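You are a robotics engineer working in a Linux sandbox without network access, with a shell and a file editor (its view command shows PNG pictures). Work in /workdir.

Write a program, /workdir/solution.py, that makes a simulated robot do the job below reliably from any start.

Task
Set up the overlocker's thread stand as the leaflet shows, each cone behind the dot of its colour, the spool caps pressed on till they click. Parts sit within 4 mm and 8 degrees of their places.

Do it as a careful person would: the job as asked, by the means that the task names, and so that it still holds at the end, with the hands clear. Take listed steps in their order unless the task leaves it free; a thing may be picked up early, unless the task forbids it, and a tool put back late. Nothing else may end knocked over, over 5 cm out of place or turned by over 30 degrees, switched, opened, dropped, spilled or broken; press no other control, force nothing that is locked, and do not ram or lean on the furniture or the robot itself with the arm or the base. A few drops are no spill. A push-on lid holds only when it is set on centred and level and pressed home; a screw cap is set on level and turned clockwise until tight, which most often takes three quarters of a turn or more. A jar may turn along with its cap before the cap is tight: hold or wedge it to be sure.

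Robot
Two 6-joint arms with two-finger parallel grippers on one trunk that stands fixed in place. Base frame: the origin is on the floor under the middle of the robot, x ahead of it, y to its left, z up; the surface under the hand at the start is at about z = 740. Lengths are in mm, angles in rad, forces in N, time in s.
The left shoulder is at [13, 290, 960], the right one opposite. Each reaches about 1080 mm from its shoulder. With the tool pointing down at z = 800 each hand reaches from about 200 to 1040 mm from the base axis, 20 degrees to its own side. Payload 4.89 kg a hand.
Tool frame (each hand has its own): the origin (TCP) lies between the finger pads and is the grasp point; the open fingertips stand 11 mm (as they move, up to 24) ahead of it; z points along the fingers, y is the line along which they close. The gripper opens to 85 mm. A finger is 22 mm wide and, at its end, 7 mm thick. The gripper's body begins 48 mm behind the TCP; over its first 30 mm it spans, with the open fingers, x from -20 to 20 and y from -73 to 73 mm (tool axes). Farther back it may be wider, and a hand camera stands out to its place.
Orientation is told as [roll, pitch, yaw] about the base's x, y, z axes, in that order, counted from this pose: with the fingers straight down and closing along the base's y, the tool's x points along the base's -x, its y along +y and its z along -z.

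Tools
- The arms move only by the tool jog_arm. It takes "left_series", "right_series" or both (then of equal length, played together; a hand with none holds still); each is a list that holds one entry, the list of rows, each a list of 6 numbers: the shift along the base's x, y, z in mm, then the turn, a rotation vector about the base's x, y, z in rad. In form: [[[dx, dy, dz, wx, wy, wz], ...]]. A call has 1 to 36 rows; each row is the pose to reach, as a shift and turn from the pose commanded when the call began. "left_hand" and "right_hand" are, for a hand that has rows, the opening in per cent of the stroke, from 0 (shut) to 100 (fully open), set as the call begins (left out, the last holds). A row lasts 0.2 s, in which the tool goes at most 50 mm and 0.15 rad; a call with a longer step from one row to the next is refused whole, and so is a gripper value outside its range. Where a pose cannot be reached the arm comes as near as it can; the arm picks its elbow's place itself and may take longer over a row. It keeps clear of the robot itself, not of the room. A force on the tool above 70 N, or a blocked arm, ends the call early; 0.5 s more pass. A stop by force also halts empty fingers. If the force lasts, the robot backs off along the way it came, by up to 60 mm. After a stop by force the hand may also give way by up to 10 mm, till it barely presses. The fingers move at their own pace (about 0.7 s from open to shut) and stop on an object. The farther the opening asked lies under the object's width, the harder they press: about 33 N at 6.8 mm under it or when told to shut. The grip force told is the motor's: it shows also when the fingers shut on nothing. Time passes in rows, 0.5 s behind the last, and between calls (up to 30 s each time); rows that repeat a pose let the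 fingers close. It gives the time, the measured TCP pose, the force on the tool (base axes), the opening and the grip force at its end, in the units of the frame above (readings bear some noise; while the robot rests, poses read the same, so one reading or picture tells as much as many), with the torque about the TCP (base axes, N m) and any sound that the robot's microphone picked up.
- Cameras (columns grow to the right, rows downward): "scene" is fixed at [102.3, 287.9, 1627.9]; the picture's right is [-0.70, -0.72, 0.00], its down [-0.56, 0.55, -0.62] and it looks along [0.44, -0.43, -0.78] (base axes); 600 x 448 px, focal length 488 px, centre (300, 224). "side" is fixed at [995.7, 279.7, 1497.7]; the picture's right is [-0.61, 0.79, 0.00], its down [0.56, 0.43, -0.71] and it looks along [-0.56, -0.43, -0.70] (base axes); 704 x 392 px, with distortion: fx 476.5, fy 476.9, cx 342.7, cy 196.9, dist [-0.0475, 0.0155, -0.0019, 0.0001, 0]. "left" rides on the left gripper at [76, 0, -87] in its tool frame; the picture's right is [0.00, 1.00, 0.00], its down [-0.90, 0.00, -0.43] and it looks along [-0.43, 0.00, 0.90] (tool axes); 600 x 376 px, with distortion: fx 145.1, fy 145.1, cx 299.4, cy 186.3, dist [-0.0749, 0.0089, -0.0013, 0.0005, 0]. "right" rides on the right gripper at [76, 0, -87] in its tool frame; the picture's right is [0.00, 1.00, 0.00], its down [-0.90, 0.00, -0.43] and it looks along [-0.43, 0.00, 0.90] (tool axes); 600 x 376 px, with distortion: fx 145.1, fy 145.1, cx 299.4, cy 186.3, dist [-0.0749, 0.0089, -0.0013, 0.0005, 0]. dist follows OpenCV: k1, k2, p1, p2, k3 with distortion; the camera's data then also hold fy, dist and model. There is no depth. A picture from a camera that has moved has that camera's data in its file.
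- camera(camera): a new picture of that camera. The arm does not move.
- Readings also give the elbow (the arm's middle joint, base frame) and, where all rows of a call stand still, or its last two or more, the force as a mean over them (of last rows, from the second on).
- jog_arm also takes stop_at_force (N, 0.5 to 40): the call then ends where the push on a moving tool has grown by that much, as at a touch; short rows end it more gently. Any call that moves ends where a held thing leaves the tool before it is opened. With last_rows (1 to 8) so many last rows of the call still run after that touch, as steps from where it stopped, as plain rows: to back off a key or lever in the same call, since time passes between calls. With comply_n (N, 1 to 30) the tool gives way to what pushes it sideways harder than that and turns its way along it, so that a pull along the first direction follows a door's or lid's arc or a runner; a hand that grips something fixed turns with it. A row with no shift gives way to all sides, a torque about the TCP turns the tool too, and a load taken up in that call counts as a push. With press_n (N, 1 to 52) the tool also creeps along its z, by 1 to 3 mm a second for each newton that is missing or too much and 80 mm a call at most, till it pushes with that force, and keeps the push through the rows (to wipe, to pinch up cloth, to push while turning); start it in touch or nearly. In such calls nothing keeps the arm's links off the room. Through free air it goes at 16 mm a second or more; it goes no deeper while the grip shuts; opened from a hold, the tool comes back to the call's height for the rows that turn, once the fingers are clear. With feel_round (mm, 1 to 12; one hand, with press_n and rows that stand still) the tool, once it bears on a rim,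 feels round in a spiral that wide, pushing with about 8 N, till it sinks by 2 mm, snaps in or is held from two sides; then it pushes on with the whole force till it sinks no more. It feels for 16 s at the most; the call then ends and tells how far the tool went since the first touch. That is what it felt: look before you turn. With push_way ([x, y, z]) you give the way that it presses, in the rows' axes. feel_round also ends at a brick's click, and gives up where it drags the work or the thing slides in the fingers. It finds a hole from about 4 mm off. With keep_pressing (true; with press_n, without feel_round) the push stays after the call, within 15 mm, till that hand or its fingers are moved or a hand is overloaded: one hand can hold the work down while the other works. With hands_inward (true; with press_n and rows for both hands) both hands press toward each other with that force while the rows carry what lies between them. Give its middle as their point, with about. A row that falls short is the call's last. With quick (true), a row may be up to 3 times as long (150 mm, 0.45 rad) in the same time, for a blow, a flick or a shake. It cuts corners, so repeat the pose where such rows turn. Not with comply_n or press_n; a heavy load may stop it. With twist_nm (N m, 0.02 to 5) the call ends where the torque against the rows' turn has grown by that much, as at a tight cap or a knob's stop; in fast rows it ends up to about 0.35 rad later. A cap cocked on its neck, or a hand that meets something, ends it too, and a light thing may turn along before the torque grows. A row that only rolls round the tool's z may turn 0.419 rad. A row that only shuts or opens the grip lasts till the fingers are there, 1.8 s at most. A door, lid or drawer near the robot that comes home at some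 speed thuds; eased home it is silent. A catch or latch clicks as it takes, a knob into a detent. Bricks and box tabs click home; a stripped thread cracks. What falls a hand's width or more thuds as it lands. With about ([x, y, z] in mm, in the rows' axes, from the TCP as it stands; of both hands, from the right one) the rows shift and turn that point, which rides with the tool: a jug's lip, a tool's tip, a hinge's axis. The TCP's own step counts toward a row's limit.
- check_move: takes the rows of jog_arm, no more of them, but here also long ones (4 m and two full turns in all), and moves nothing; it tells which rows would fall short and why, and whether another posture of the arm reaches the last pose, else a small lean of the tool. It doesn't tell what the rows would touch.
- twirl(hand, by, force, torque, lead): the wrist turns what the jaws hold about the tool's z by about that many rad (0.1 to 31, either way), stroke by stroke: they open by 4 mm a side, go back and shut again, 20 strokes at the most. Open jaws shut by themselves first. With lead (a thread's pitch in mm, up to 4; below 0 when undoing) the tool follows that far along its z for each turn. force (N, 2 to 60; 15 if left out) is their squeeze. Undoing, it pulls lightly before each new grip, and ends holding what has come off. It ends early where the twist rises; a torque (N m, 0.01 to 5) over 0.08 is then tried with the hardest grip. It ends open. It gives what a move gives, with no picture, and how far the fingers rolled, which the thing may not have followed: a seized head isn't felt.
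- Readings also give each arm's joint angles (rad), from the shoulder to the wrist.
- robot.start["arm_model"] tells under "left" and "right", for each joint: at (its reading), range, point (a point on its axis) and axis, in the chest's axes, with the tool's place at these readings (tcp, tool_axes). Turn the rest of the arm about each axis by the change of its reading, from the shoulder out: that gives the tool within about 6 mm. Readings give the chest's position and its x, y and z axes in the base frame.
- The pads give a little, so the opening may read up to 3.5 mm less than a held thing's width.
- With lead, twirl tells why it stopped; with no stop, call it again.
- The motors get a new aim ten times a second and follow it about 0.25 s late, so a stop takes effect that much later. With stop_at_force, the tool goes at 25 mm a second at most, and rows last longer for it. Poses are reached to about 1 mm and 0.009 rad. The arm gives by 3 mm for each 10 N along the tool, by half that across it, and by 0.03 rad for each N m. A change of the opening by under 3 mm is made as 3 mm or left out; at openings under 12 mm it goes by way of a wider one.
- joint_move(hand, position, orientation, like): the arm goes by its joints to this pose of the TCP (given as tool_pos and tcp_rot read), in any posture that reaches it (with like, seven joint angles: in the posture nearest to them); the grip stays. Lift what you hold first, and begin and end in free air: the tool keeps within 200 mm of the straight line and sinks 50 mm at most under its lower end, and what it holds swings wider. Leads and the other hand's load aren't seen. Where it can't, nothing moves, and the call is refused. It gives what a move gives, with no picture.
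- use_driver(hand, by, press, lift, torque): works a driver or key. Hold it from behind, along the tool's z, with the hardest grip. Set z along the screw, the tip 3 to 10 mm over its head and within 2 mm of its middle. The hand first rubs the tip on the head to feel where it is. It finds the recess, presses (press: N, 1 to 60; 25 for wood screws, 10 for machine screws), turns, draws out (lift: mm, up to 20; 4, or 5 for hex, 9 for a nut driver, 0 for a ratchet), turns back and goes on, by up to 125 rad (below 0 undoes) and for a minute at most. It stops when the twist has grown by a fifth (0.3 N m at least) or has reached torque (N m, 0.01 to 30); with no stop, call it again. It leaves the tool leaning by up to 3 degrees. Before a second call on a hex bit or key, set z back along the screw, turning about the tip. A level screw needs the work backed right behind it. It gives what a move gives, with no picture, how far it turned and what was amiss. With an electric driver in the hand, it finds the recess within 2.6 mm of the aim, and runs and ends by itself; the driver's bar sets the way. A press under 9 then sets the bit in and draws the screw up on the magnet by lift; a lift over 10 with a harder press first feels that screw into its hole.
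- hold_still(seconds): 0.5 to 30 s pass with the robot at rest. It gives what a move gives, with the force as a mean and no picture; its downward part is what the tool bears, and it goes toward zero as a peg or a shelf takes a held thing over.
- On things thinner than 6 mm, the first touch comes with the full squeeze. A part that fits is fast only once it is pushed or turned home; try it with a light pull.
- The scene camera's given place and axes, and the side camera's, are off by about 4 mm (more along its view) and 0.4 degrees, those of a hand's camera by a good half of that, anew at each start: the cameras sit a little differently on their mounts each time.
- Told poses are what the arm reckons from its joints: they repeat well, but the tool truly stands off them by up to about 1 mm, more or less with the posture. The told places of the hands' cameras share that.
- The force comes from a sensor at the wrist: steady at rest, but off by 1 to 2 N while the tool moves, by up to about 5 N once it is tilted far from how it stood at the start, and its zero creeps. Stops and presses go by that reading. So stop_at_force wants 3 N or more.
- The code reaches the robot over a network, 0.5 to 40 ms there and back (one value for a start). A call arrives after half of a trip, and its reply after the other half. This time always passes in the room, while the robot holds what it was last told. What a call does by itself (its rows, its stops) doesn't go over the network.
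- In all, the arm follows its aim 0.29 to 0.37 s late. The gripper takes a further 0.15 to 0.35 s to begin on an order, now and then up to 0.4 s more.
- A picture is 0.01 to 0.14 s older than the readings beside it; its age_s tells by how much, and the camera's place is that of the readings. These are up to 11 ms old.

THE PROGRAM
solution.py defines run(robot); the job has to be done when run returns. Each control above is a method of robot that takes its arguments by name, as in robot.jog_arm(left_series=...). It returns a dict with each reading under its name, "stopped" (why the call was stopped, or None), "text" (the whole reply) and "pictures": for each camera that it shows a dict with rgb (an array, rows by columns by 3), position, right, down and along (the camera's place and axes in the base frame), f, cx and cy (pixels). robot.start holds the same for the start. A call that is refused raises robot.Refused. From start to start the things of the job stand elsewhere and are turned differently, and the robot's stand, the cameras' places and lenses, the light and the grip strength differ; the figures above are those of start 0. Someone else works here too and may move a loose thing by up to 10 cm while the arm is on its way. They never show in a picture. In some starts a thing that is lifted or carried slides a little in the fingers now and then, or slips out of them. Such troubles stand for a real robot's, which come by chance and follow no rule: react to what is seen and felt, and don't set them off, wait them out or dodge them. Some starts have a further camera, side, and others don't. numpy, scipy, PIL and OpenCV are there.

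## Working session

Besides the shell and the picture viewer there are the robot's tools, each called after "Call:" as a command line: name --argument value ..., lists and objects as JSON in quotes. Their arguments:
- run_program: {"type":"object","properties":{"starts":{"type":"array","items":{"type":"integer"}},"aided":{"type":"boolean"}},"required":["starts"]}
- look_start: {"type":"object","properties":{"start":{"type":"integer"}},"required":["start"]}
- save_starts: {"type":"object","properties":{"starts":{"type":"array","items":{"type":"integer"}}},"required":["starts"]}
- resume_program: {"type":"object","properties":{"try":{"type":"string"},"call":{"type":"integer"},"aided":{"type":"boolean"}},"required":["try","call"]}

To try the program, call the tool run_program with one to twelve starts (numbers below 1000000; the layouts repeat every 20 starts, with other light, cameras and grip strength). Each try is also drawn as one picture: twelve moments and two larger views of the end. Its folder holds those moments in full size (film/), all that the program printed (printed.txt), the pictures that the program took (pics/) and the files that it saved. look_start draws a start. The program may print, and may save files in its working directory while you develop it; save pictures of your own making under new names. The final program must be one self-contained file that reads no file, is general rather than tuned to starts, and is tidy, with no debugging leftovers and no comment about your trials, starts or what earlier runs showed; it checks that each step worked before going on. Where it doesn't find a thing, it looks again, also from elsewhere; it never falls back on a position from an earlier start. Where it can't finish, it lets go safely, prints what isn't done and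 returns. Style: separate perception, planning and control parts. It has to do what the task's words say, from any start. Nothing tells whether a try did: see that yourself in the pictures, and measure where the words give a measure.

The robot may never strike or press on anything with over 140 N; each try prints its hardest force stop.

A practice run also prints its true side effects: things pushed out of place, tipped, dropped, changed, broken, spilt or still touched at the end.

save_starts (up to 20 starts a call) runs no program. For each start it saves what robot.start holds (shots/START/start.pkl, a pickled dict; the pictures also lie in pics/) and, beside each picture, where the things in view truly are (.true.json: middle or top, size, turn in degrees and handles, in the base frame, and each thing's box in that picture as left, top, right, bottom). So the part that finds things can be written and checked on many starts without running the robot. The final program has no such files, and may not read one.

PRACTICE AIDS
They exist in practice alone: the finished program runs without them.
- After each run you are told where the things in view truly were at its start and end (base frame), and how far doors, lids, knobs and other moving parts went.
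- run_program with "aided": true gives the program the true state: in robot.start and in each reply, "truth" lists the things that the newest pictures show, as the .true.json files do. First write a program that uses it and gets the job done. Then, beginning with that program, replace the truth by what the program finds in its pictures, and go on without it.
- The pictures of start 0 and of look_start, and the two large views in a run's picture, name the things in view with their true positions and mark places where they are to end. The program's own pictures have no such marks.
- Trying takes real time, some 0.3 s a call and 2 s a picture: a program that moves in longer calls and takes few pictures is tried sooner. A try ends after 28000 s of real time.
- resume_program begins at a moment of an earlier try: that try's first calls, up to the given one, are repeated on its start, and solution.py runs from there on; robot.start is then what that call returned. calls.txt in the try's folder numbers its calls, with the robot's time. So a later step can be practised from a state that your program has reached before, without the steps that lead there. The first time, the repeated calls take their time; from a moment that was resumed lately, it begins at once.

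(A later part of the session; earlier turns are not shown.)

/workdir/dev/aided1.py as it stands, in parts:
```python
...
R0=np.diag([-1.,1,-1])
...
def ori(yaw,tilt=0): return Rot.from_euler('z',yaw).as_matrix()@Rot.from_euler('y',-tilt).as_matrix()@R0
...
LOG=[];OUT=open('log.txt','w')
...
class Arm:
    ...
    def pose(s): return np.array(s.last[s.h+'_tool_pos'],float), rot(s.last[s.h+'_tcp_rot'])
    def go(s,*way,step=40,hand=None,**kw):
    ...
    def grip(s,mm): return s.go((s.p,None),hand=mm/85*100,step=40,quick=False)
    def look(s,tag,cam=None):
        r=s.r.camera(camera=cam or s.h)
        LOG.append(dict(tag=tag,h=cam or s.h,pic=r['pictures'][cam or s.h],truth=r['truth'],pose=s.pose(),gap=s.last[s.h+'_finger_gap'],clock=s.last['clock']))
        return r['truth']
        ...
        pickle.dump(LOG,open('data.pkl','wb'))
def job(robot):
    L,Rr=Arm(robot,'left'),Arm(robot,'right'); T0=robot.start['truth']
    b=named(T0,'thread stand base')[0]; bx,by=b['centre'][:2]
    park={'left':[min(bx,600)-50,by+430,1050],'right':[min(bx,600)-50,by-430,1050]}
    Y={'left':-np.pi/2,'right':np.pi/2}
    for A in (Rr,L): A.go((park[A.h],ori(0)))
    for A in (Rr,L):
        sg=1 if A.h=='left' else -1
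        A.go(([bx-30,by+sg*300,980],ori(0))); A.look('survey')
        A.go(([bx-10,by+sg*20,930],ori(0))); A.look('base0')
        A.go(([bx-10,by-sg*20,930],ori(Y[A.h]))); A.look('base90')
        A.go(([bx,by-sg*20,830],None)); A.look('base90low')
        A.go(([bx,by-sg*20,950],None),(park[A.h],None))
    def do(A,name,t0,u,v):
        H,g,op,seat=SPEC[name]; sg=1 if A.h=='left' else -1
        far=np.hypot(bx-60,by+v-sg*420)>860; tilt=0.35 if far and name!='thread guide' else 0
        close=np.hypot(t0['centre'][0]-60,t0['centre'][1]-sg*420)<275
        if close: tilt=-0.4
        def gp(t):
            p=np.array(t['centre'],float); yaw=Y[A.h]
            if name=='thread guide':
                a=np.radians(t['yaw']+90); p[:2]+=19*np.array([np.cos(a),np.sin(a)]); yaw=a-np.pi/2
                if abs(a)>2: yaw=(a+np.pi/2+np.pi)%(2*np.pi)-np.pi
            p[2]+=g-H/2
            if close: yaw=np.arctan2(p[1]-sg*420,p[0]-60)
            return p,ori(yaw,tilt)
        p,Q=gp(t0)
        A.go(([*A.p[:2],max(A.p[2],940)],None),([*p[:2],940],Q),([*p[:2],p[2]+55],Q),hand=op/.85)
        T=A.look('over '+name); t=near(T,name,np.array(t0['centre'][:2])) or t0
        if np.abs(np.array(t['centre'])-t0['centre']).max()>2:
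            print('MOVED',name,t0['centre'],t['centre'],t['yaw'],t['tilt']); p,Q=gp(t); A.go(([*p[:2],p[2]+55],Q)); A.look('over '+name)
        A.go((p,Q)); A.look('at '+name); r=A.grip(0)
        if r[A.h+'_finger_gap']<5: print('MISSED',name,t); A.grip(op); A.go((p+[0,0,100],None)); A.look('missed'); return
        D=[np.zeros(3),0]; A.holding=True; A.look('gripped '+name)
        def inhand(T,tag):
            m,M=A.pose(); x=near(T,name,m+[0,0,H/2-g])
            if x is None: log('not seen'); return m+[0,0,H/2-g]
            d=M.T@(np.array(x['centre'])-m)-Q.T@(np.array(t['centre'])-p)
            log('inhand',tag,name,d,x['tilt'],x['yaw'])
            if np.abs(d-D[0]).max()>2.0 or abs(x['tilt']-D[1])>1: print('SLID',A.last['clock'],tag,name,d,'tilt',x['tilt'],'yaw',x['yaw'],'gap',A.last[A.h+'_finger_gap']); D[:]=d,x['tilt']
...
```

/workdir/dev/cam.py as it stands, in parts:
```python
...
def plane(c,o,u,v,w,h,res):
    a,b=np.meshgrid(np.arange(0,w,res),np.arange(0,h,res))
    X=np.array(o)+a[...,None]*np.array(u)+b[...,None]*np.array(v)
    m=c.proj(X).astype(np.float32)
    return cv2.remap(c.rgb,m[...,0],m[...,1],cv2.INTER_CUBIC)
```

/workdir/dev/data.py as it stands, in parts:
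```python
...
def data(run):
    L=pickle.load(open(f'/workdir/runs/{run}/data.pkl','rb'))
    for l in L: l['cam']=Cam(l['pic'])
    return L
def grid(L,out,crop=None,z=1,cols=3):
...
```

```bash
cd /workdir
python3 - <<'E'
s=open('dev/aided1.py').read()
s=s[:s.index('def job(robot):')]
s+='''def job(robot):
    L,Rr=Arm(robot,'left'),Arm(robot,'right')
    def show(A,O,p,g,op,name,hs):
        sg=1 if A.h=='left' else -1
        Q=ori(-sg*np.pi/2); Q=ori(0)
        Qp=ori(-sg*np.pi/2)
        A.go(([*A.p[:2],max(A.p[2],1000)],None),([*p,1000],Qp),([*p,g],Qp),hand=op/.85); A.grip(0)
        A.go(([*p,1060],None))
        for h in hs:
            A.go(([560,-100,1000+h],Qp)); O.look('side %s %d'%(name,h)); LOG[-1]['other']=A.pose(); LOG[-1]['g']=g
        A.go(([560,-100,1000+hs[0]+25],ori(-sg*np.pi/2,0.6))); O.look('under '+name); LOG[-1]['other']=A.pose(); LOG[-1]['g']=g
        A.go(([560,-100,1060],Qp),([*p,1060],Qp),([*p,g+20],Qp)); A.go(([*p,g-2],Qp),step=4,stop_at_force=6); A.grip(op); A.go(([*p,1000],None))
    L.go(([500,250,1060],None))
    Rr.go(([560,-400,1000],ori(-np.pi/2)),([560,-300,924],ori(-np.pi/2,-np.pi/2)),([560,-100+87-75,924],None))
    show(L,Rr,(595,225),830,26,'spindle',(80,35))
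    show(L,Rr,(395,70),805,64,'cone',(45,))
    show(L,Rr,(595,45),885,26,'mast',(130,))
    L.go(([500,250,1060],None))
    Rr.go(([560,-300,924],None),([560,-400,1000],ori(-np.pi/2)),([560,-400,1000],ori(0)),([560,-400,1000],ori(np.pi/2)))
    L.go(([560,250,1060],ori(0)),([560,250,1060],ori(np.pi/2)),([560,150,1060],ori(np.pi/2,-np.pi/2)),([560,150,984],None),([560,-100-87+65,984],None))
    def show2(p,g,op,name,h):
        A=Rr;Qp=ori(np.pi/2)
        A.go(([*p,1000],Qp),([*p,g],Qp),hand=op/.85); A.grip(0)
        A.go(([*p,1060+h],None),([560,-300,1060+h],None),([560,-100,1060+h],Qp)); L.look('side %s %d'%(name,h)); LOG[-1]['other']=A.pose(); LOG[-1]['g']=g
        A.go(([560,-100-15,1060+h+15],ori(np.pi/2,0.6))); L.look('under '+name); LOG[-1]['other']=A.pose(); LOG[-1]['g']=g
        A.go(([560,-300,1100],Qp),([*p,1060],Qp),([*p,g+20],Qp)); A.go(([*p,g-2],Qp),step=4,stop_at_force=6); A.grip(op); A.go(([*p,1000],None))
    show2((442,-374),788,46,'holder',32)
    show2((550,-340),787,46,'cap',32)
    for g in (85,64,46,26,10,0):
        Rr.go(([560,-300,1080],None),([560,-130,1080],ori(0)),hand=g/.85); L.look('gripper %d'%g); LOG[-1]['other']=Rr.pose()
        Rr.look('own %d'%g)
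'''
open('solution.py','w').write(s)
E
```

```text
(no output)
```

Call:
run_program --starts '[0]' --aided true

```text
start 0: the program ran to its end; ended at 153 s after 80 calls; force stops 0; side effects: none; picture: runs/010_start0/film.png
truly, at the start (base frame, mm): thread stand base middle [545.0, -140.0, 761.0], turned -90.0 degrees; spindle middle [595.0, 225.0, 797.0], turned -90.0 degrees; cone holder middle [338.0, -417.0, 762.0], turned -74.0 degrees; overlocker cone middle [395.0, 70.0, 782.0], turned -90.0 degrees; spindle middle [595.0, 180.0, 797.0], turned -90.0 degrees; cone holder middle [450.0, -508.0, 762.0], turned 163.0 degrees; overlocker cone middle [485.0, 150.0, 782.0], turned -90.0 degrees; spindle middle [595.0, 135.0, 797.0], turned -90.0 degrees; cone holder middle [636.0, -490.0, 762.0], turned 180.0 degrees; overlocker cone middle [495.0, 60.0, 782.0], turned -90.0 degrees; spindle middle [595.0, 90.0, 797.0], turned -90.0 degrees; cone holder middle [442.0, -374.0, 762.0], turned -170.0 degrees; overlocker cone middle [395.0, 160.0, 782.0], turned -90.0 degrees; square mast middle [595.0, 45.0, 824.0], turned -90.0 degrees; thread guide middle [401.0, -140.0, 759.0], turned -90.0 degrees; spool cap middle [550.0, -340.0, 760.0], turned -90.0 degrees
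truly, at the end (base frame, mm): thread stand base middle [545.0, -140.0, 761.0], turned -90.0 degrees; spindle middle [595.0, 225.0, 797.0], turned -90.0 degrees; cone holder middle [338.0, -417.0, 762.0], turned -74.0 degrees; overlocker cone middle [395.0, 70.0, 782.0], turned -90.0 degrees; spindle middle [595.0, 180.0, 797.0], turned -90.0 degrees; cone holder middle [450.0, -508.0, 762.0], turned 163.0 degrees; overlocker cone middle [485.0, 150.0, 782.0], turned -90.0 degrees; spindle middle [595.0, 135.0, 797.0], turned -90.0 degrees; cone holder middle [636.0, -490.0, 762.0], turned 180.0 degrees; overlocker cone middle [495.0, 60.0, 782.0], turned -90.0 degrees; spindle middle [595.0, 90.0, 797.0], turned -90.0 degrees; cone holder middle [442.0, -374.0, 762.0], turned -152.0 degrees; overlocker cone middle [395.0, 160.0, 782.0], turned -90.0 degrees; square mast middle [595.0, 46.0, 824.0], turned -90.0 degrees; thread guide middle [401.0, -140.0, 759.0], turned -90.0 degrees; spool cap middle [550.0, -340.0, 760.0], turned -90.0 degrees
```

```bash
cd /workdir; ls; ls dev runs; cat dev/data.py dev/cam.py
```

```text
dev
pics
runs
shots
solution.py
start0
summ.py
dev:
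aided1.py
cam.py
data.py
lib0.py
lib1.py
ortho.py
sheet.py

runs:
002_start2
003_start0
004_start0
005_start0
006_start0
007_start0
008_start1
008_start19
008_start2
009_start10
009_start11
009_start12
009_start21
009_start3
009_start39
009_start4
009_start5
009_start6
009_start7
009_start8
009_start9
010_start0
import pickle
from cam import *
def data(run):
    L=pickle.load(open(f'/workdir/runs/{run}/data.pkl','rb'))
    for l in L: l['cam']=Cam(l['pic'])
    return L
def grid(L,out,crop=None,z=1,cols=3):
    ims=[]
    for l in L:
        i=l['pic']['rgb'][:,:,::-1]
        if i.shape[0]!=376: i=cv2.resize(i,(600,376))
        if crop: i=i[crop[1]:crop[3],crop[0]:crop[2]]
        i=cv2.resize(i,None,fx=z,fy=z,interpolation=cv2.INTER_CUBIC)
        cv2.putText(i,l['tag'],(3,14),0,0.5,(255,0,255),1); ims.append(i)
    while len(ims)%cols: ims.append(ims[0]*0)
    cv2.imwrite('/workdir/pics/'+out,np.vstack([np.hstack(ims[k:k+cols]) for k in range(0,len(ims),cols)]))
import numpy as np, cv2, json, pickle
class Cam:
    def __init__(s,p):
        s.p=np.array(p['position'],float)
        R=np.array([p['right'],p['down'],p['along']],float)
        u,_,vt=np.linalg.svd(R); s.R=u@vt
        s.K=np.array([[p['f'],0,p['cx']],[0,p.get('fy',p['f']),p['cy']],[0,0,1.]])
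        s.d=np.array(p.get('dist',[0]*5),float)
        s.rgb=p.get('rgb')
    def proj(s,X):
        X=np.asarray(X,float); c=(X-s.p)@s.R.T
        x=c[...,0]/c[...,2]; y=c[...,1]/c[...,2]
        k1,k2,p1,p2,k3=s.d; r2=x*x+y*y; g=1+r2*(k1+r2*(k2+r2*k3))
        xd=x*g+2*p1*x*y+p2*(r2+2*x*x); yd=y*g+p1*(r2+2*y*y)+2*p2*x*y
        return np.stack([xd*s.K[0,0]+s.K[0,2],yd*s.K[1,1]+s.K[1,2]],-1)
    def ray(s,uv):
        uv=np.asarray(uv,float).reshape(-1,1,2)
        n=cv2.undistortPointsIter(uv,s.K,s.d,None,None,(3,50,1e-9)).reshape(-1,2)
        d=np.c_[n,np.ones(len(n))]@s.R
        return d/np.linalg.norm(d,axis=1,keepdims=True)
    def onz(s,uv,z):
        d=s.ray(uv); return s.p+d*((z-s.p[2])/d[:,2])[:,None]
def load(path):
    p=json.load(open(path.replace('.png','.json'))); p['rgb']=cv2.imread(path)[:,:,::-1].copy(); return Cam(p)
def tri(obs):
    A=np.zeros((3,3));b=np.zeros(3)
    for c,uv in obs:
        d=c.ray(uv)[0]; M=np.eye(3)-np.outer(d,d); A+=M; b+=M@c.p
    return np.linalg.solve(A,b)
def plane(c,o,u,v,w,h,res):
    a,b=np.meshgrid(np.arange(0,w,res),np.arange(0,h,res))
    X=np.array(o)+a[...,None]*np.array(u)+b[...,None]*np.array(v)
    m=c.proj(X).astype(np.float32)
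    return cv2.remap(c.rgb,m[...,0],m[...,1],cv2.INTER_CUBIC)
```

```bash
cd /workdir; cat dev/aided1.py; echo ------; cat solution.py
```

```text
import numpy as np, json, pickle
from scipy.spatial.transform import Rotation as Rot
np.set_printoptions(precision=1,suppress=True,linewidth=200)
R0=np.diag([-1.,1,-1])
def rot(rpy): return Rot.from_euler('xyz',rpy).as_matrix()@R0
def ori(yaw,tilt=0): return Rot.from_euler('z',yaw).as_matrix()@Rot.from_euler('y',-tilt).as_matrix()@R0
KNOWN=('clock','left_','right_','chest')
LOG=[];OUT=open('log.txt','w')
def log(*a): print(*a,file=OUT,flush=True)
class Lost(Exception): pass
class Arm:
    def __init__(s,robot,h):
        s.r=robot;s.h=h;s.last=robot.start;s.p,s.R=s.pose(); s.holding=False
    def pose(s): return np.array(s.last[s.h+'_tool_pos'],float), rot(s.last[s.h+'_tcp_rot'])
    def go(s,*way,step=40,hand=None,**kw):
        rows=[];p,R=s.p,s.R
        for q,Q in way:
            q=np.array(q,float); Q=R if Q is None else Q
            w=Rot.from_matrix(Q@R.T).as_rotvec()
            n=int(max(1,np.ceil(np.linalg.norm(q-p)/step),np.ceil(np.linalg.norm(w)/0.14)))
            for i in range(1,n+1): rows.append((p+(q-p)*i/n,Rot.from_rotvec(w*i/n).as_matrix()@R))
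            p,R=q,Q
        if not kw: rows.append(rows[-1])
        while rows:
            part,rows=rows[:36],rows[36:]
            a={s.h+'_series':[[list(map(float,np.r_[q-s.p,Rot.from_matrix(Q@s.R.T).as_rotvec()])) for q,Q in part]]}
            if hand is not None: a[s.h+'_hand']=hand
            s.last=L=s.r.jog_arm(**a,**kw); h=s.h
            extra=[l for l in L['text'].split('\n') if not l.startswith(KNOWN) and 'joints allow' not in l]
            log('%.1f'%L['clock'],h[0],part[-1][0],L[h+'_tool_pos'],L[h+'_tcp_rot'],'F',L[h+'_wrist_force'],'gap',L[h+'_finger_gap'],L[h+'_grasp_force'],extra)
            m,M=s.pose(); s.p,s.R=part[-1]
            if L['stopped'] or np.linalg.norm(m-s.p)>2.5:
                if 'as much as was asked' in (L['stopped'] or ''): s.p=np.r_[s.p[:2],m[2]]
                else: s.p,s.R=m,M; print('!!',L['clock'],h,part[-1][0],m,str(extra)[:150])
                break
        if s.holding and L[h+'_finger_gap']<5: s.holding=False; raise Lost()
        return L
    def grip(s,mm): return s.go((s.p,None),hand=mm/85*100,step=40,quick=False)
    def look(s,tag,cam=None):
        r=s.r.camera(camera=cam or s.h)
        LOG.append(dict(tag=tag,h=cam or s.h,pic=r['pictures'][cam or s.h],truth=r['truth'],pose=s.pose(),gap=s.last[s.h+'_finger_gap'],clock=s.last['clock']))
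        return r['truth']
def named(T,n): return [t for t in T if t['name']==n]
def near(T,n,p):
    l=named(T,n)
    return min(l,key=lambda t:np.linalg.norm(np.array(t['centre'][:len(p)])-p)) if l else None
SPEC={'spindle':(96,81,26,755),'cone holder':(26,31,46,773),'overlocker cone':(66,56,64,777),'square mast':(150,136,26,755),'thread guide':(20,27,50,889)}
def run(robot):
    try: job(robot)
    finally:
        for l in LOG: l['pic']={k:v for k,v in l['pic'].items()}
        pickle.dump(LOG,open('data.pkl','wb'))
def job(robot):
    L,Rr=Arm(robot,'left'),Arm(robot,'right'); T0=robot.start['truth']
    b=named(T0,'thread stand base')[0]; bx,by=b['centre'][:2]
    park={'left':[min(bx,600)-50,by+430,1050],'right':[min(bx,600)-50,by-430,1050]}
    Y={'left':-np.pi/2,'right':np.pi/2}
    for A in (Rr,L): A.go((park[A.h],ori(0)))
    for A in (Rr,L):
        sg=1 if A.h=='left' else -1
        A.go(([bx-30,by+sg*300,980],ori(0))); A.look('survey')
        A.go(([bx-10,by+sg*20,930],ori(0))); A.look('base0')
        A.go(([bx-10,by-sg*20,930],ori(Y[A.h]))); A.look('base90')
        A.go(([bx,by-sg*20,830],None)); A.look('base90low')
        A.go(([bx,by-sg*20,950],None),(park[A.h],None))
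    def do(A,name,t0,u,v):
        H,g,op,seat=SPEC[name]; sg=1 if A.h=='left' else -1
        far=np.hypot(bx-60,by+v-sg*420)>860; tilt=0.35 if far and name!='thread guide' else 0
        close=np.hypot(t0['centre'][0]-60,t0['centre'][1]-sg*420)<275
        if close: tilt=-0.4
        def gp(t):
            p=np.array(t['centre'],float); yaw=Y[A.h]
            if name=='thread guide':
                a=np.radians(t['yaw']+90); p[:2]+=19*np.array([np.cos(a),np.sin(a)]); yaw=a-np.pi/2
                if abs(a)>2: yaw=(a+np.pi/2+np.pi)%(2*np.pi)-np.pi
            p[2]+=g-H/2
            if close: yaw=np.arctan2(p[1]-sg*420,p[0]-60)
            return p,ori(yaw,tilt)
        p,Q=gp(t0)
        A.go(([*A.p[:2],max(A.p[2],940)],None),([*p[:2],940],Q),([*p[:2],p[2]+55],Q),hand=op/.85)
        T=A.look('over '+name); t=near(T,name,np.array(t0['centre'][:2])) or t0
        if np.abs(np.array(t['centre'])-t0['centre']).max()>2:
            print('MOVED',name,t0['centre'],t['centre'],t['yaw'],t['tilt']); p,Q=gp(t); A.go(([*p[:2],p[2]+55],Q)); A.look('over '+name)
        A.go((p,Q)); A.look('at '+name); r=A.grip(0)
        if r[A.h+'_finger_gap']<5: print('MISSED',name,t); A.grip(op); A.go((p+[0,0,100],None)); A.look('missed'); return
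        D=[np.zeros(3),0]; A.holding=True; A.look('gripped '+name)
        def inhand(T,tag):
            m,M=A.pose(); x=near(T,name,m+[0,0,H/2-g])
            if x is None: log('not seen'); return m+[0,0,H/2-g]
            d=M.T@(np.array(x['centre'])-m)-Q.T@(np.array(t['centre'])-p)
            log('inhand',tag,name,d,x['tilt'],x['yaw'])
            if np.abs(d-D[0]).max()>2.0 or abs(x['tilt']-D[1])>1: print('SLID',A.last['clock'],tag,name,d,'tilt',x['tilt'],'yaw',x['yaw'],'gap',A.last[A.h+'_finger_gap']); D[:]=d,x['tilt']
            return np.array(x['centre'])
        try:
            A.go((p+[0,0,35],None),step=12); T=A.look('lifted '+name); inhand(T,'lift')
            top={'spindle':912,'square mast':872,'thread guide':920}.get(name,912 if name=='overlocker cone' else 866)+g
            bb=(named(T,'thread stand base') or [B[0]])[0]
            def target(bb):
                a=np.radians(bb['yaw']+90); c,s=np.cos(a),np.sin(a)
                return np.array(bb['centre'][:2])+[c*u-s*v,s*u+c*v],a
            q,a=target(bb); Q2=ori(a+Y[A.h],tilt)
            if name=='thread guide': Q2=Rot.from_euler('z',a-np.radians(t['yaw']+90)).as_matrix()@Q
            ent={'spindle':773,'square mast':773,'thread guide':905}.get(name,851)
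            inhand(A.go(([*p[:2],top],None))['truth'],'up')
            inhand(A.go(([*(q+p[:2])/2,top],Q2))['truth'],'mid')
            inhand(A.go(([*q,top],Q2))['truth'],'there')
            A.go(([*q,ent+g+12],Q2))
            T=A.look('hover '+name); c=inhand(T,'hover')
            b2=(named(T,'thread stand base') or [bb])[0]
            if np.abs(np.array(b2['centre'])-B[0]['centre']).max()>1.5: print('BASE MOVED',B[0]['centre'],b2['centre'],b2['yaw'])
            B[0]=b2; q,a=target(b2)
            if name=='thread guide': c[:2]+=19*np.array([np.cos(a),np.sin(a)])
            d=q-c[:2]; q=A.p[:2]+(d if np.abs(d).max()>1.2 else 0); dz=A.pose()[0][2]-(c[2]-H/2)
            for k,o in enumerate([(0,0)]+[(1.5*np.cos(i*1.047),1.5*np.sin(i*1.047)) for i in range(6)]+[(3*np.cos(i*.785),3*np.sin(i*.785)) for i in range(8)]):
                A.go(([*(q+o),ent+dz+4],None))
                A.go(([*(q+o),seat+dz-4],None),step=5,stop_at_force=6)
                if A.p[2]<seat+dz+3: break
                A.go((A.p+[0,0,4],None))
                if k==0: A.look('stuck '+name)
            if k: print('taps',name,k,round(A.p[2]-dz-seat,1))
            A.holding=False; A.grip(op); A.go((A.p+[0,0,max(45,ent+45-A.p[2])],None)); A.look('placed '+name)
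        except Lost:
            print('LOST',A.last['clock'],name,'from',p,'at',A.p); A.grip(op); robot.hold_still(seconds=2); A.go(([*A.p[:2],960],None)); T=A.look('lost '+name); A.look('lost','scene')
            print('  ',[(x['centre'],x['tilt']) for x in named(T,name)])
    B=[b]
    for rows in ([[50,0,0,0,0,0]],[[1500,0,0,0,0,0]],[[-330,0,-200,0,0,0]]): log(robot.check_move(right_series=[rows]))
    sp=sorted(named(T0,'spindle'),key=lambda t:-t['centre'][1])
    for t,v in zip(sp,(-96,-32,32,96)): do(L,'spindle',t,-8,v)
    L.go(([*L.p[:2],960],None),(park['left'],None))
    for t,v in zip(named(T0,'cone holder'),(96,32,-32,-96)): do(Rr,'cone holder',t,-8,v)
    cap=named(T0,'spool cap')[0]['centre']
    Rr.go(([*Rr.p[:2],920],None),([cap[0]+20,cap[1]-20,920],ori(np.pi/2)),([cap[0]+20,cap[1]-20,837],None)); Rr.look('over cap')
    Rr.go(([*Rr.p[:2],960],None),(park['right'],None))
    cs=named(T0,'overlocker cone')
    for i,v in zip((3,2,1,0),(-96,-32,32,96)): do(L,'overlocker cone',cs[i],-8,v)
    do(L,'square mast',named(T0,'square mast')[0],36,0)
    do(L,'thread guide',named(T0,'thread guide')[0],36,0)
    L.go((L.p+[-30,40,10],None),(park['left'],None))
------
import numpy as np, json, pickle
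from scipy.spatial.transform import Rotation as Rot
np.set_printoptions(precision=1,suppress=True,linewidth=200)
R0=np.diag([-1.,1,-1])
def rot(rpy): return Rot.from_euler('xyz',rpy).as_matrix()@R0
def ori(yaw,tilt=0): return Rot.from_euler('z',yaw).as_matrix()@Rot.from_euler('y',-tilt).as_matrix()@R0
KNOWN=('clock','left_','right_','chest')
LOG=[];OUT=open('log.txt','w')
def log(*a): print(*a,file=OUT,flush=True)
class Lost(Exception): pass
class Arm:
    def __init__(s,robot,h):
        s.r=robot;s.h=h;s.last=robot.start;s.p,s.R=s.pose(); s.holding=False
    def pose(s): return np.array(s.last[s.h+'_tool_pos'],float), rot(s.last[s.h+'_tcp_rot'])
    def go(s,*way,step=40,hand=None,**kw):
        rows=[];p,R=s.p,s.R
        for q,Q in way:
            q=np.array(q,float); Q=R if Q is None else Q
            w=Rot.from_matrix(Q@R.T).as_rotvec()
            n=int(max(1,np.ceil(np.linalg.norm(q-p)/step),np.ceil(np.linalg.norm(w)/0.14)))
            for i in range(1,n+1): rows.append((p+(q-p)*i/n,Rot.from_rotvec(w*i/n).as_matrix()@R))
            p,R=q,Q
        if not kw: rows.append(rows[-1])
        while rows:
            part,rows=rows[:36],rows[36:]
            a={s.h+'_series':[[list(map(float,np.r_[q-s.p,Rot.from_matrix(Q@s.R.T).as_rotvec()])) for q,Q in part]]}
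            if hand is not None: a[s.h+'_hand']=hand
            s.last=L=s.r.jog_arm(**a,**kw); h=s.h
            extra=[l for l in L['text'].split('\n') if not l.startswith(KNOWN) and 'joints allow' not in l]
            log('%.1f'%L['clock'],h[0],part[-1][0],L[h+'_tool_pos'],L[h+'_tcp_rot'],'F',L[h+'_wrist_force'],'gap',L[h+'_finger_gap'],L[h+'_grasp_force'],extra)
            m,M=s.pose(); s.p,s.R=part[-1]
            if L['stopped'] or np.linalg.norm(m-s.p)>2.5:
                if 'as much as was asked' in (L['stopped'] or ''): s.p=np.r_[s.p[:2],m[2]]
                else: s.p,s.R=m,M; print('!!',L['clock'],h,part[-1][0],m,str(extra)[:150])
                break
        if s.holding and L[h+'_finger_gap']<5: s.holding=False; raise Lost()
        return L
    def grip(s,mm): return s.go((s.p,None),hand=mm/85*100,step=40,quick=False)
    def look(s,tag,cam=None):
        r=s.r.camera(camera=cam or s.h)
        LOG.append(dict(tag=tag,h=cam or s.h,pic=r['pictures'][cam or s.h],truth=r['truth'],pose=s.pose(),gap=s.last[s.h+'_finger_gap'],clock=s.last['clock']))
        return r['truth']
def named(T,n): return [t for t in T if t['name']==n]
def near(T,n,p):
    l=named(T,n)
    return min(l,key=lambda t:np.linalg.norm(np.array(t['centre'][:len(p)])-p)) if l else None
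SPEC={'spindle':(96,81,26,755),'cone holder':(26,31,46,773),'overlocker cone':(66,56,64,777),'square mast':(150,136,26,755),'thread guide':(20,27,50,889)}
def run(robot):
    try: job(robot)
    finally:
        for l in LOG: l['pic']={k:v for k,v in l['pic'].items()}
        pickle.dump(LOG,open('data.pkl','wb'))
def job(robot):
    L,Rr=Arm(robot,'left'),Arm(robot,'right')
    def show(A,O,p,g,op,name,hs):
        sg=1 if A.h=='left' else -1
        Q=ori(-sg*np.pi/2); Q=ori(0)
        Qp=ori(-sg*np.pi/2)
        A.go(([*A.p[:2],max(A.p[2],1000)],None),([*p,1000],Qp),([*p,g],Qp),hand=op/.85); A.grip(0)
        A.go(([*p,1060],None))
        for h in hs:
            A.go(([560,-100,1000+h],Qp)); O.look('side %s %d'%(name,h)); LOG[-1]['other']=A.pose(); LOG[-1]['g']=g
        A.go(([560,-100,1000+hs[0]+25],ori(-sg*np.pi/2,0.6))); O.look('under '+name); LOG[-1]['other']=A.pose(); LOG[-1]['g']=g
        A.go(([560,-100,1060],Qp),([*p,1060],Qp),([*p,g+20],Qp)); A.go(([*p,g-2],Qp),step=4,stop_at_force=6); A.grip(op); A.go(([*p,1000],None))
    L.go(([500,250,1060],None))
    Rr.go(([560,-400,1000],ori(-np.pi/2)),([560,-300,924],ori(-np.pi/2,-np.pi/2)),([560,-100+87-75,924],None))
    show(L,Rr,(595,225),830,26,'spindle',(80,35))
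    show(L,Rr,(395,70),805,64,'cone',(45,))
    show(L,Rr,(595,45),885,26,'mast',(130,))
    L.go(([500,250,1060],None))
    Rr.go(([560,-300,924],None),([560,-400,1000],ori(-np.pi/2)),([560,-400,1000],ori(0)),([560,-400,1000],ori(np.pi/2)))
    L.go(([560,250,1060],ori(0)),([560,250,1060],ori(np.pi/2)),([560,150,1060],ori(np.pi/2,-np.pi/2)),([560,150,984],None),([560,-100-87+65,984],None))
    def show2(p,g,op,name,h):
        A=Rr;Qp=ori(np.pi/2)
        A.go(([*p,1000],Qp),([*p,g],Qp),hand=op/.85); A.grip(0)
        A.go(([*p,1060+h],None),([560,-300,1060+h],None),([560,-100,1060+h],Qp)); L.look('side %s %d'%(name,h)); LOG[-1]['other']=A.pose(); LOG[-1]['g']=g
        A.go(([560,-100-15,1060+h+15],ori(np.pi/2,0.6))); L.look('under '+name); LOG[-1]['other']=A.pose(); LOG[-1]['g']=g
        A.go(([560,-300,1100],Qp),([*p,1060],Qp),([*p,g+20],Qp)); A.go(([*p,g-2],Qp),step=4,stop_at_force=6); A.grip(op); A.go(([*p,1000],None))
    show2((442,-374),788,46,'holder',32)
    show2((550,-340),787,46,'cap',32)
    for g in (85,64,46,26,10,0):
        Rr.go(([560,-300,1080],None),([560,-130,1080],ori(0)),hand=g/.85); L.look('gripper %d'%g); LOG[-1]['other']=Rr.pose()
        Rr.look('own %d'%g)
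```

```bash
cd /workdir/dev; cat > t.py <<'E'
from data import *
L=data('010_start0')
for l in L: print(l['tag'],l['h'],l['cam'].p.round(1),l['cam'].R[2].round(2),l.get('other',[None])[0],l['gap'])
grid([l for l in L if l['tag'].startswith(('side','under'))],'a.png',cols=3)
E
python t.py
```

```text
side spindle 80 right [ 559.4 -174.7 1000. ] [ 0.01  0.9  -0.43] [ 560.3 -100.5 1079.7] 85.1
side spindle 35 right [ 559.5 -174.7 1000. ] [ 0.    0.9  -0.43] [ 560.  -100.1 1034.4] 85.1
under spindle right [ 559.6 -174.7 1000. ] [ 0.    0.9  -0.43] [ 560.1  -99.3 1105.4] 85.1
side cone 45 right [ 559.5 -174.8 1000.1] [ 0.    0.9  -0.43] [ 560.2  -99.9 1044.8] 85.1
under cone right [ 559.5 -174.7 1000. ] [ 0.    0.9  -0.43] [ 560.1 -100.  1070.4] 85.1
side mast 130 right [ 559.5 -174.9 1000. ] [ 0.    0.9  -0.43] [ 559.7  -99.5 1129.7] 85.1
under mast right [ 559.6 -174.7 1000. ] [ 0.    0.9  -0.43] [ 560.   -99.7 1154.8] 85.1
side holder 32 left [ 559.4  -34.4 1059.9] [ 0.   -0.9  -0.43] [ 559.2 -100.3 1092. ] 25.5
under holder left [ 559.4  -34.5 1059.9] [ 0.   -0.9  -0.43] [ 559.8 -115.4 1107.7] 25.5
side cap 32 left [ 559.4  -34.4 1059.9] [ 0.   -0.9  -0.43] [ 559.3  -99.8 1092.1] 25.5
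under cap left [ 559.4  -34.4 1059.9] [ 0.   -0.9  -0.43] [ 559.5 -115.1 1107.1] 25.5
gripper 85 left [ 559.4  -34.4 1059.9] [ 0.   -0.9  -0.43] [ 559.6 -130.  1080.2] 25.5
own 85 right [ 483.9 -130.1 1167.2] [ 0.43  0.   -0.9 ] None 84.7
gripper 64 left [ 559.4  -34.2 1059.9] [ 0.   -0.9  -0.43] [ 559.2 -129.7 1080.5] 25.5
own 64 right [ 483.6 -130.  1167.5] [ 0.43  0.   -0.9 ] None 64.0
gripper 46 left [ 559.4  -34.3 1059.9] [ 0.   -0.9  -0.43] [ 559.4 -129.9 1080.3] 25.5
own 46 right [ 483.7 -130.2 1167.4] [ 0.43  0.   -0.9 ] None 45.9
gripper 26 left [ 559.4  -34.3 1059.9] [ 0.   -0.9  -0.43] [ 559.6 -129.9 1080.3] 25.5
own 26 right [ 484.  -130.1 1167.3] [ 0.43 -0.   -0.9 ] None 25.9
gripper 10 left [ 559.4  -34.2 1059.9] [ 0.   -0.9  -0.43] [ 559.3 -129.8 1080.6] 25.5
own 10 right [ 483.7 -130.  1167.6] [ 0.43 -0.   -0.9 ] None 10.0
gripper 0 left [ 559.4  -34.3 1059.9] [ 0.   -0.9  -0.43] [ 559.4 -129.8 1080.1] 25.5
own 0 right [ 483.4 -129.9 1167.2] [ 0.43 -0.   -0.9 ] None 0.0
```

View /workdir/pics/a.png

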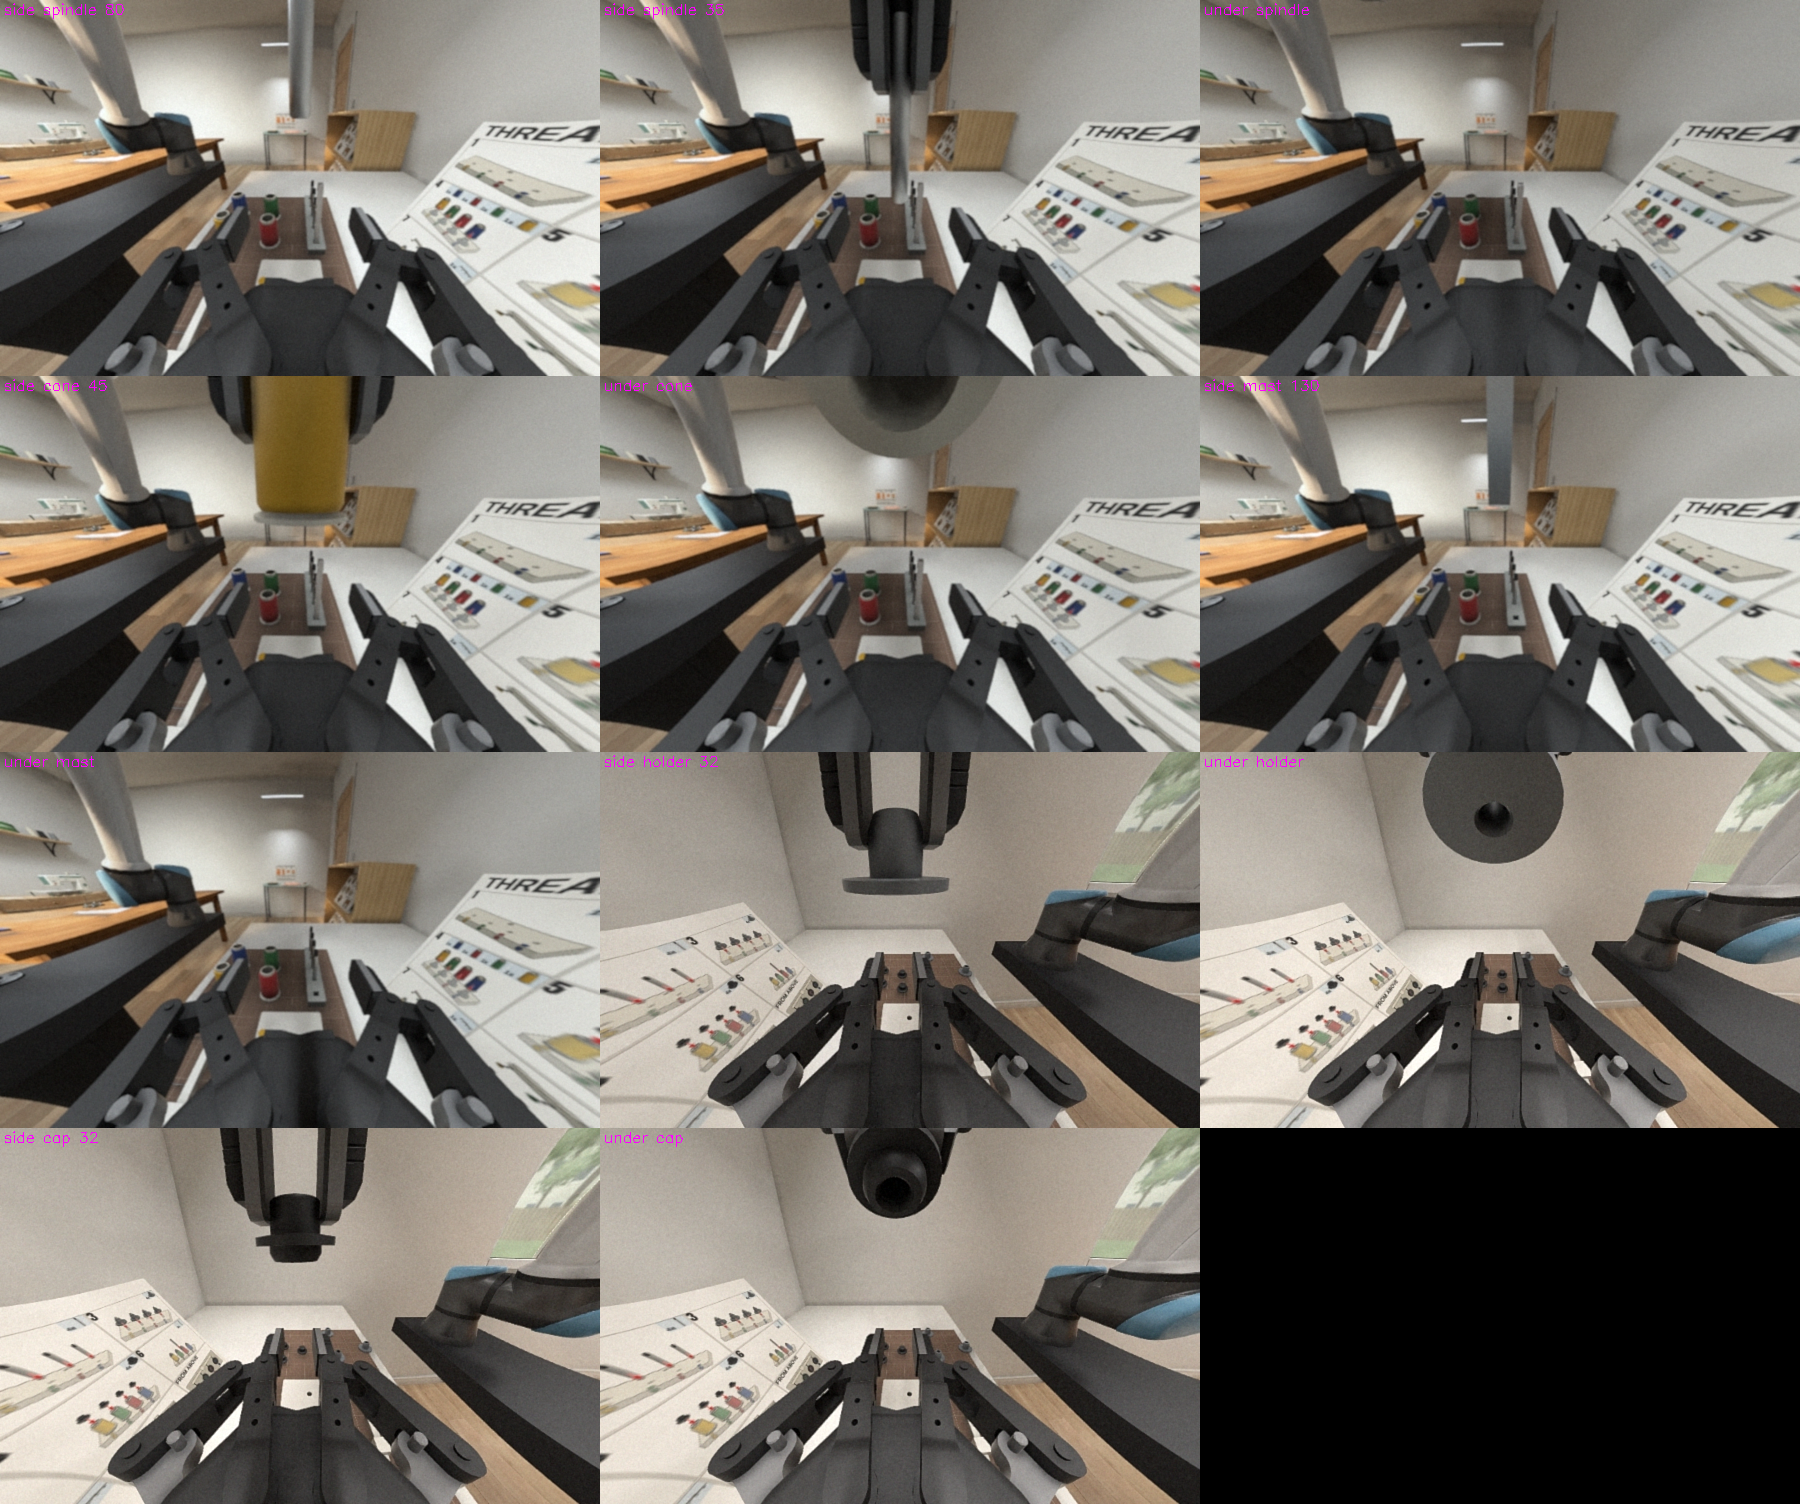

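```bash
cd /workdir/dev; cat > t.py <<'E'
from data import *
L=data('010_start0')
ims=[]
for l in L:
    if not l['tag'].startswith('side'): continue
    p,R=l['other']; c=l['cam']
    res=0.1
    # plane through the axis; z relative to TCP
    z0={'side spindle 80':-35,'side spindle 35':30,'side cone 45':25,'side mast 130':-70,'side holder 32':20,'side cap 32':20}[l['tag']]
    im=plane(c,[p[0]-30,p[1],p[2]+z0],[1,0,0],[0,0,-1],60,90,res)[:,:,::-1].copy()
    im=(255*(im/255.)**0.6).astype(np.uint8)
    for k in range(0,91,5):
        cv2.line(im,(0,int(k/res)),(25,int(k/res)),(0,0,255),1); cv2.putText(im,str(z0-k),(28,int(k/res)+4),0,0.4,(0,0,255),1)
        for j in range(0,61,5): cv2.circle(im,(int(j/res),int(k/res)),1,(0,255,255),-1)
    cv2.putText(im,l['tag'],(100,20),0,0.6,(255,0,255),1)
    ims.append(im); print(l['tag'],l['g'],c.p-p)
cv2.imwrite('../pics/a.png',np.vstack([np.hstack(ims[:3]),np.hstack(ims[3:])]))
grid([l for l in L if l['tag'].startswith(('gripper','own'))],'b.png',cols=4)
E
python t.py
```

```text
side spindle 80 830 [ -0.9 -74.2 -79.7]
side spindle 35 830 [ -0.5 -74.6 -34.4]
side cone 45 805 [ -0.7 -74.9 -44.7]
side mast 130 885 [  -0.2  -75.4 -129.7]
side holder 32 788 [  0.2  65.9 -32.1]
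side cap 32 787 [  0.1  65.4 -32.2]
```

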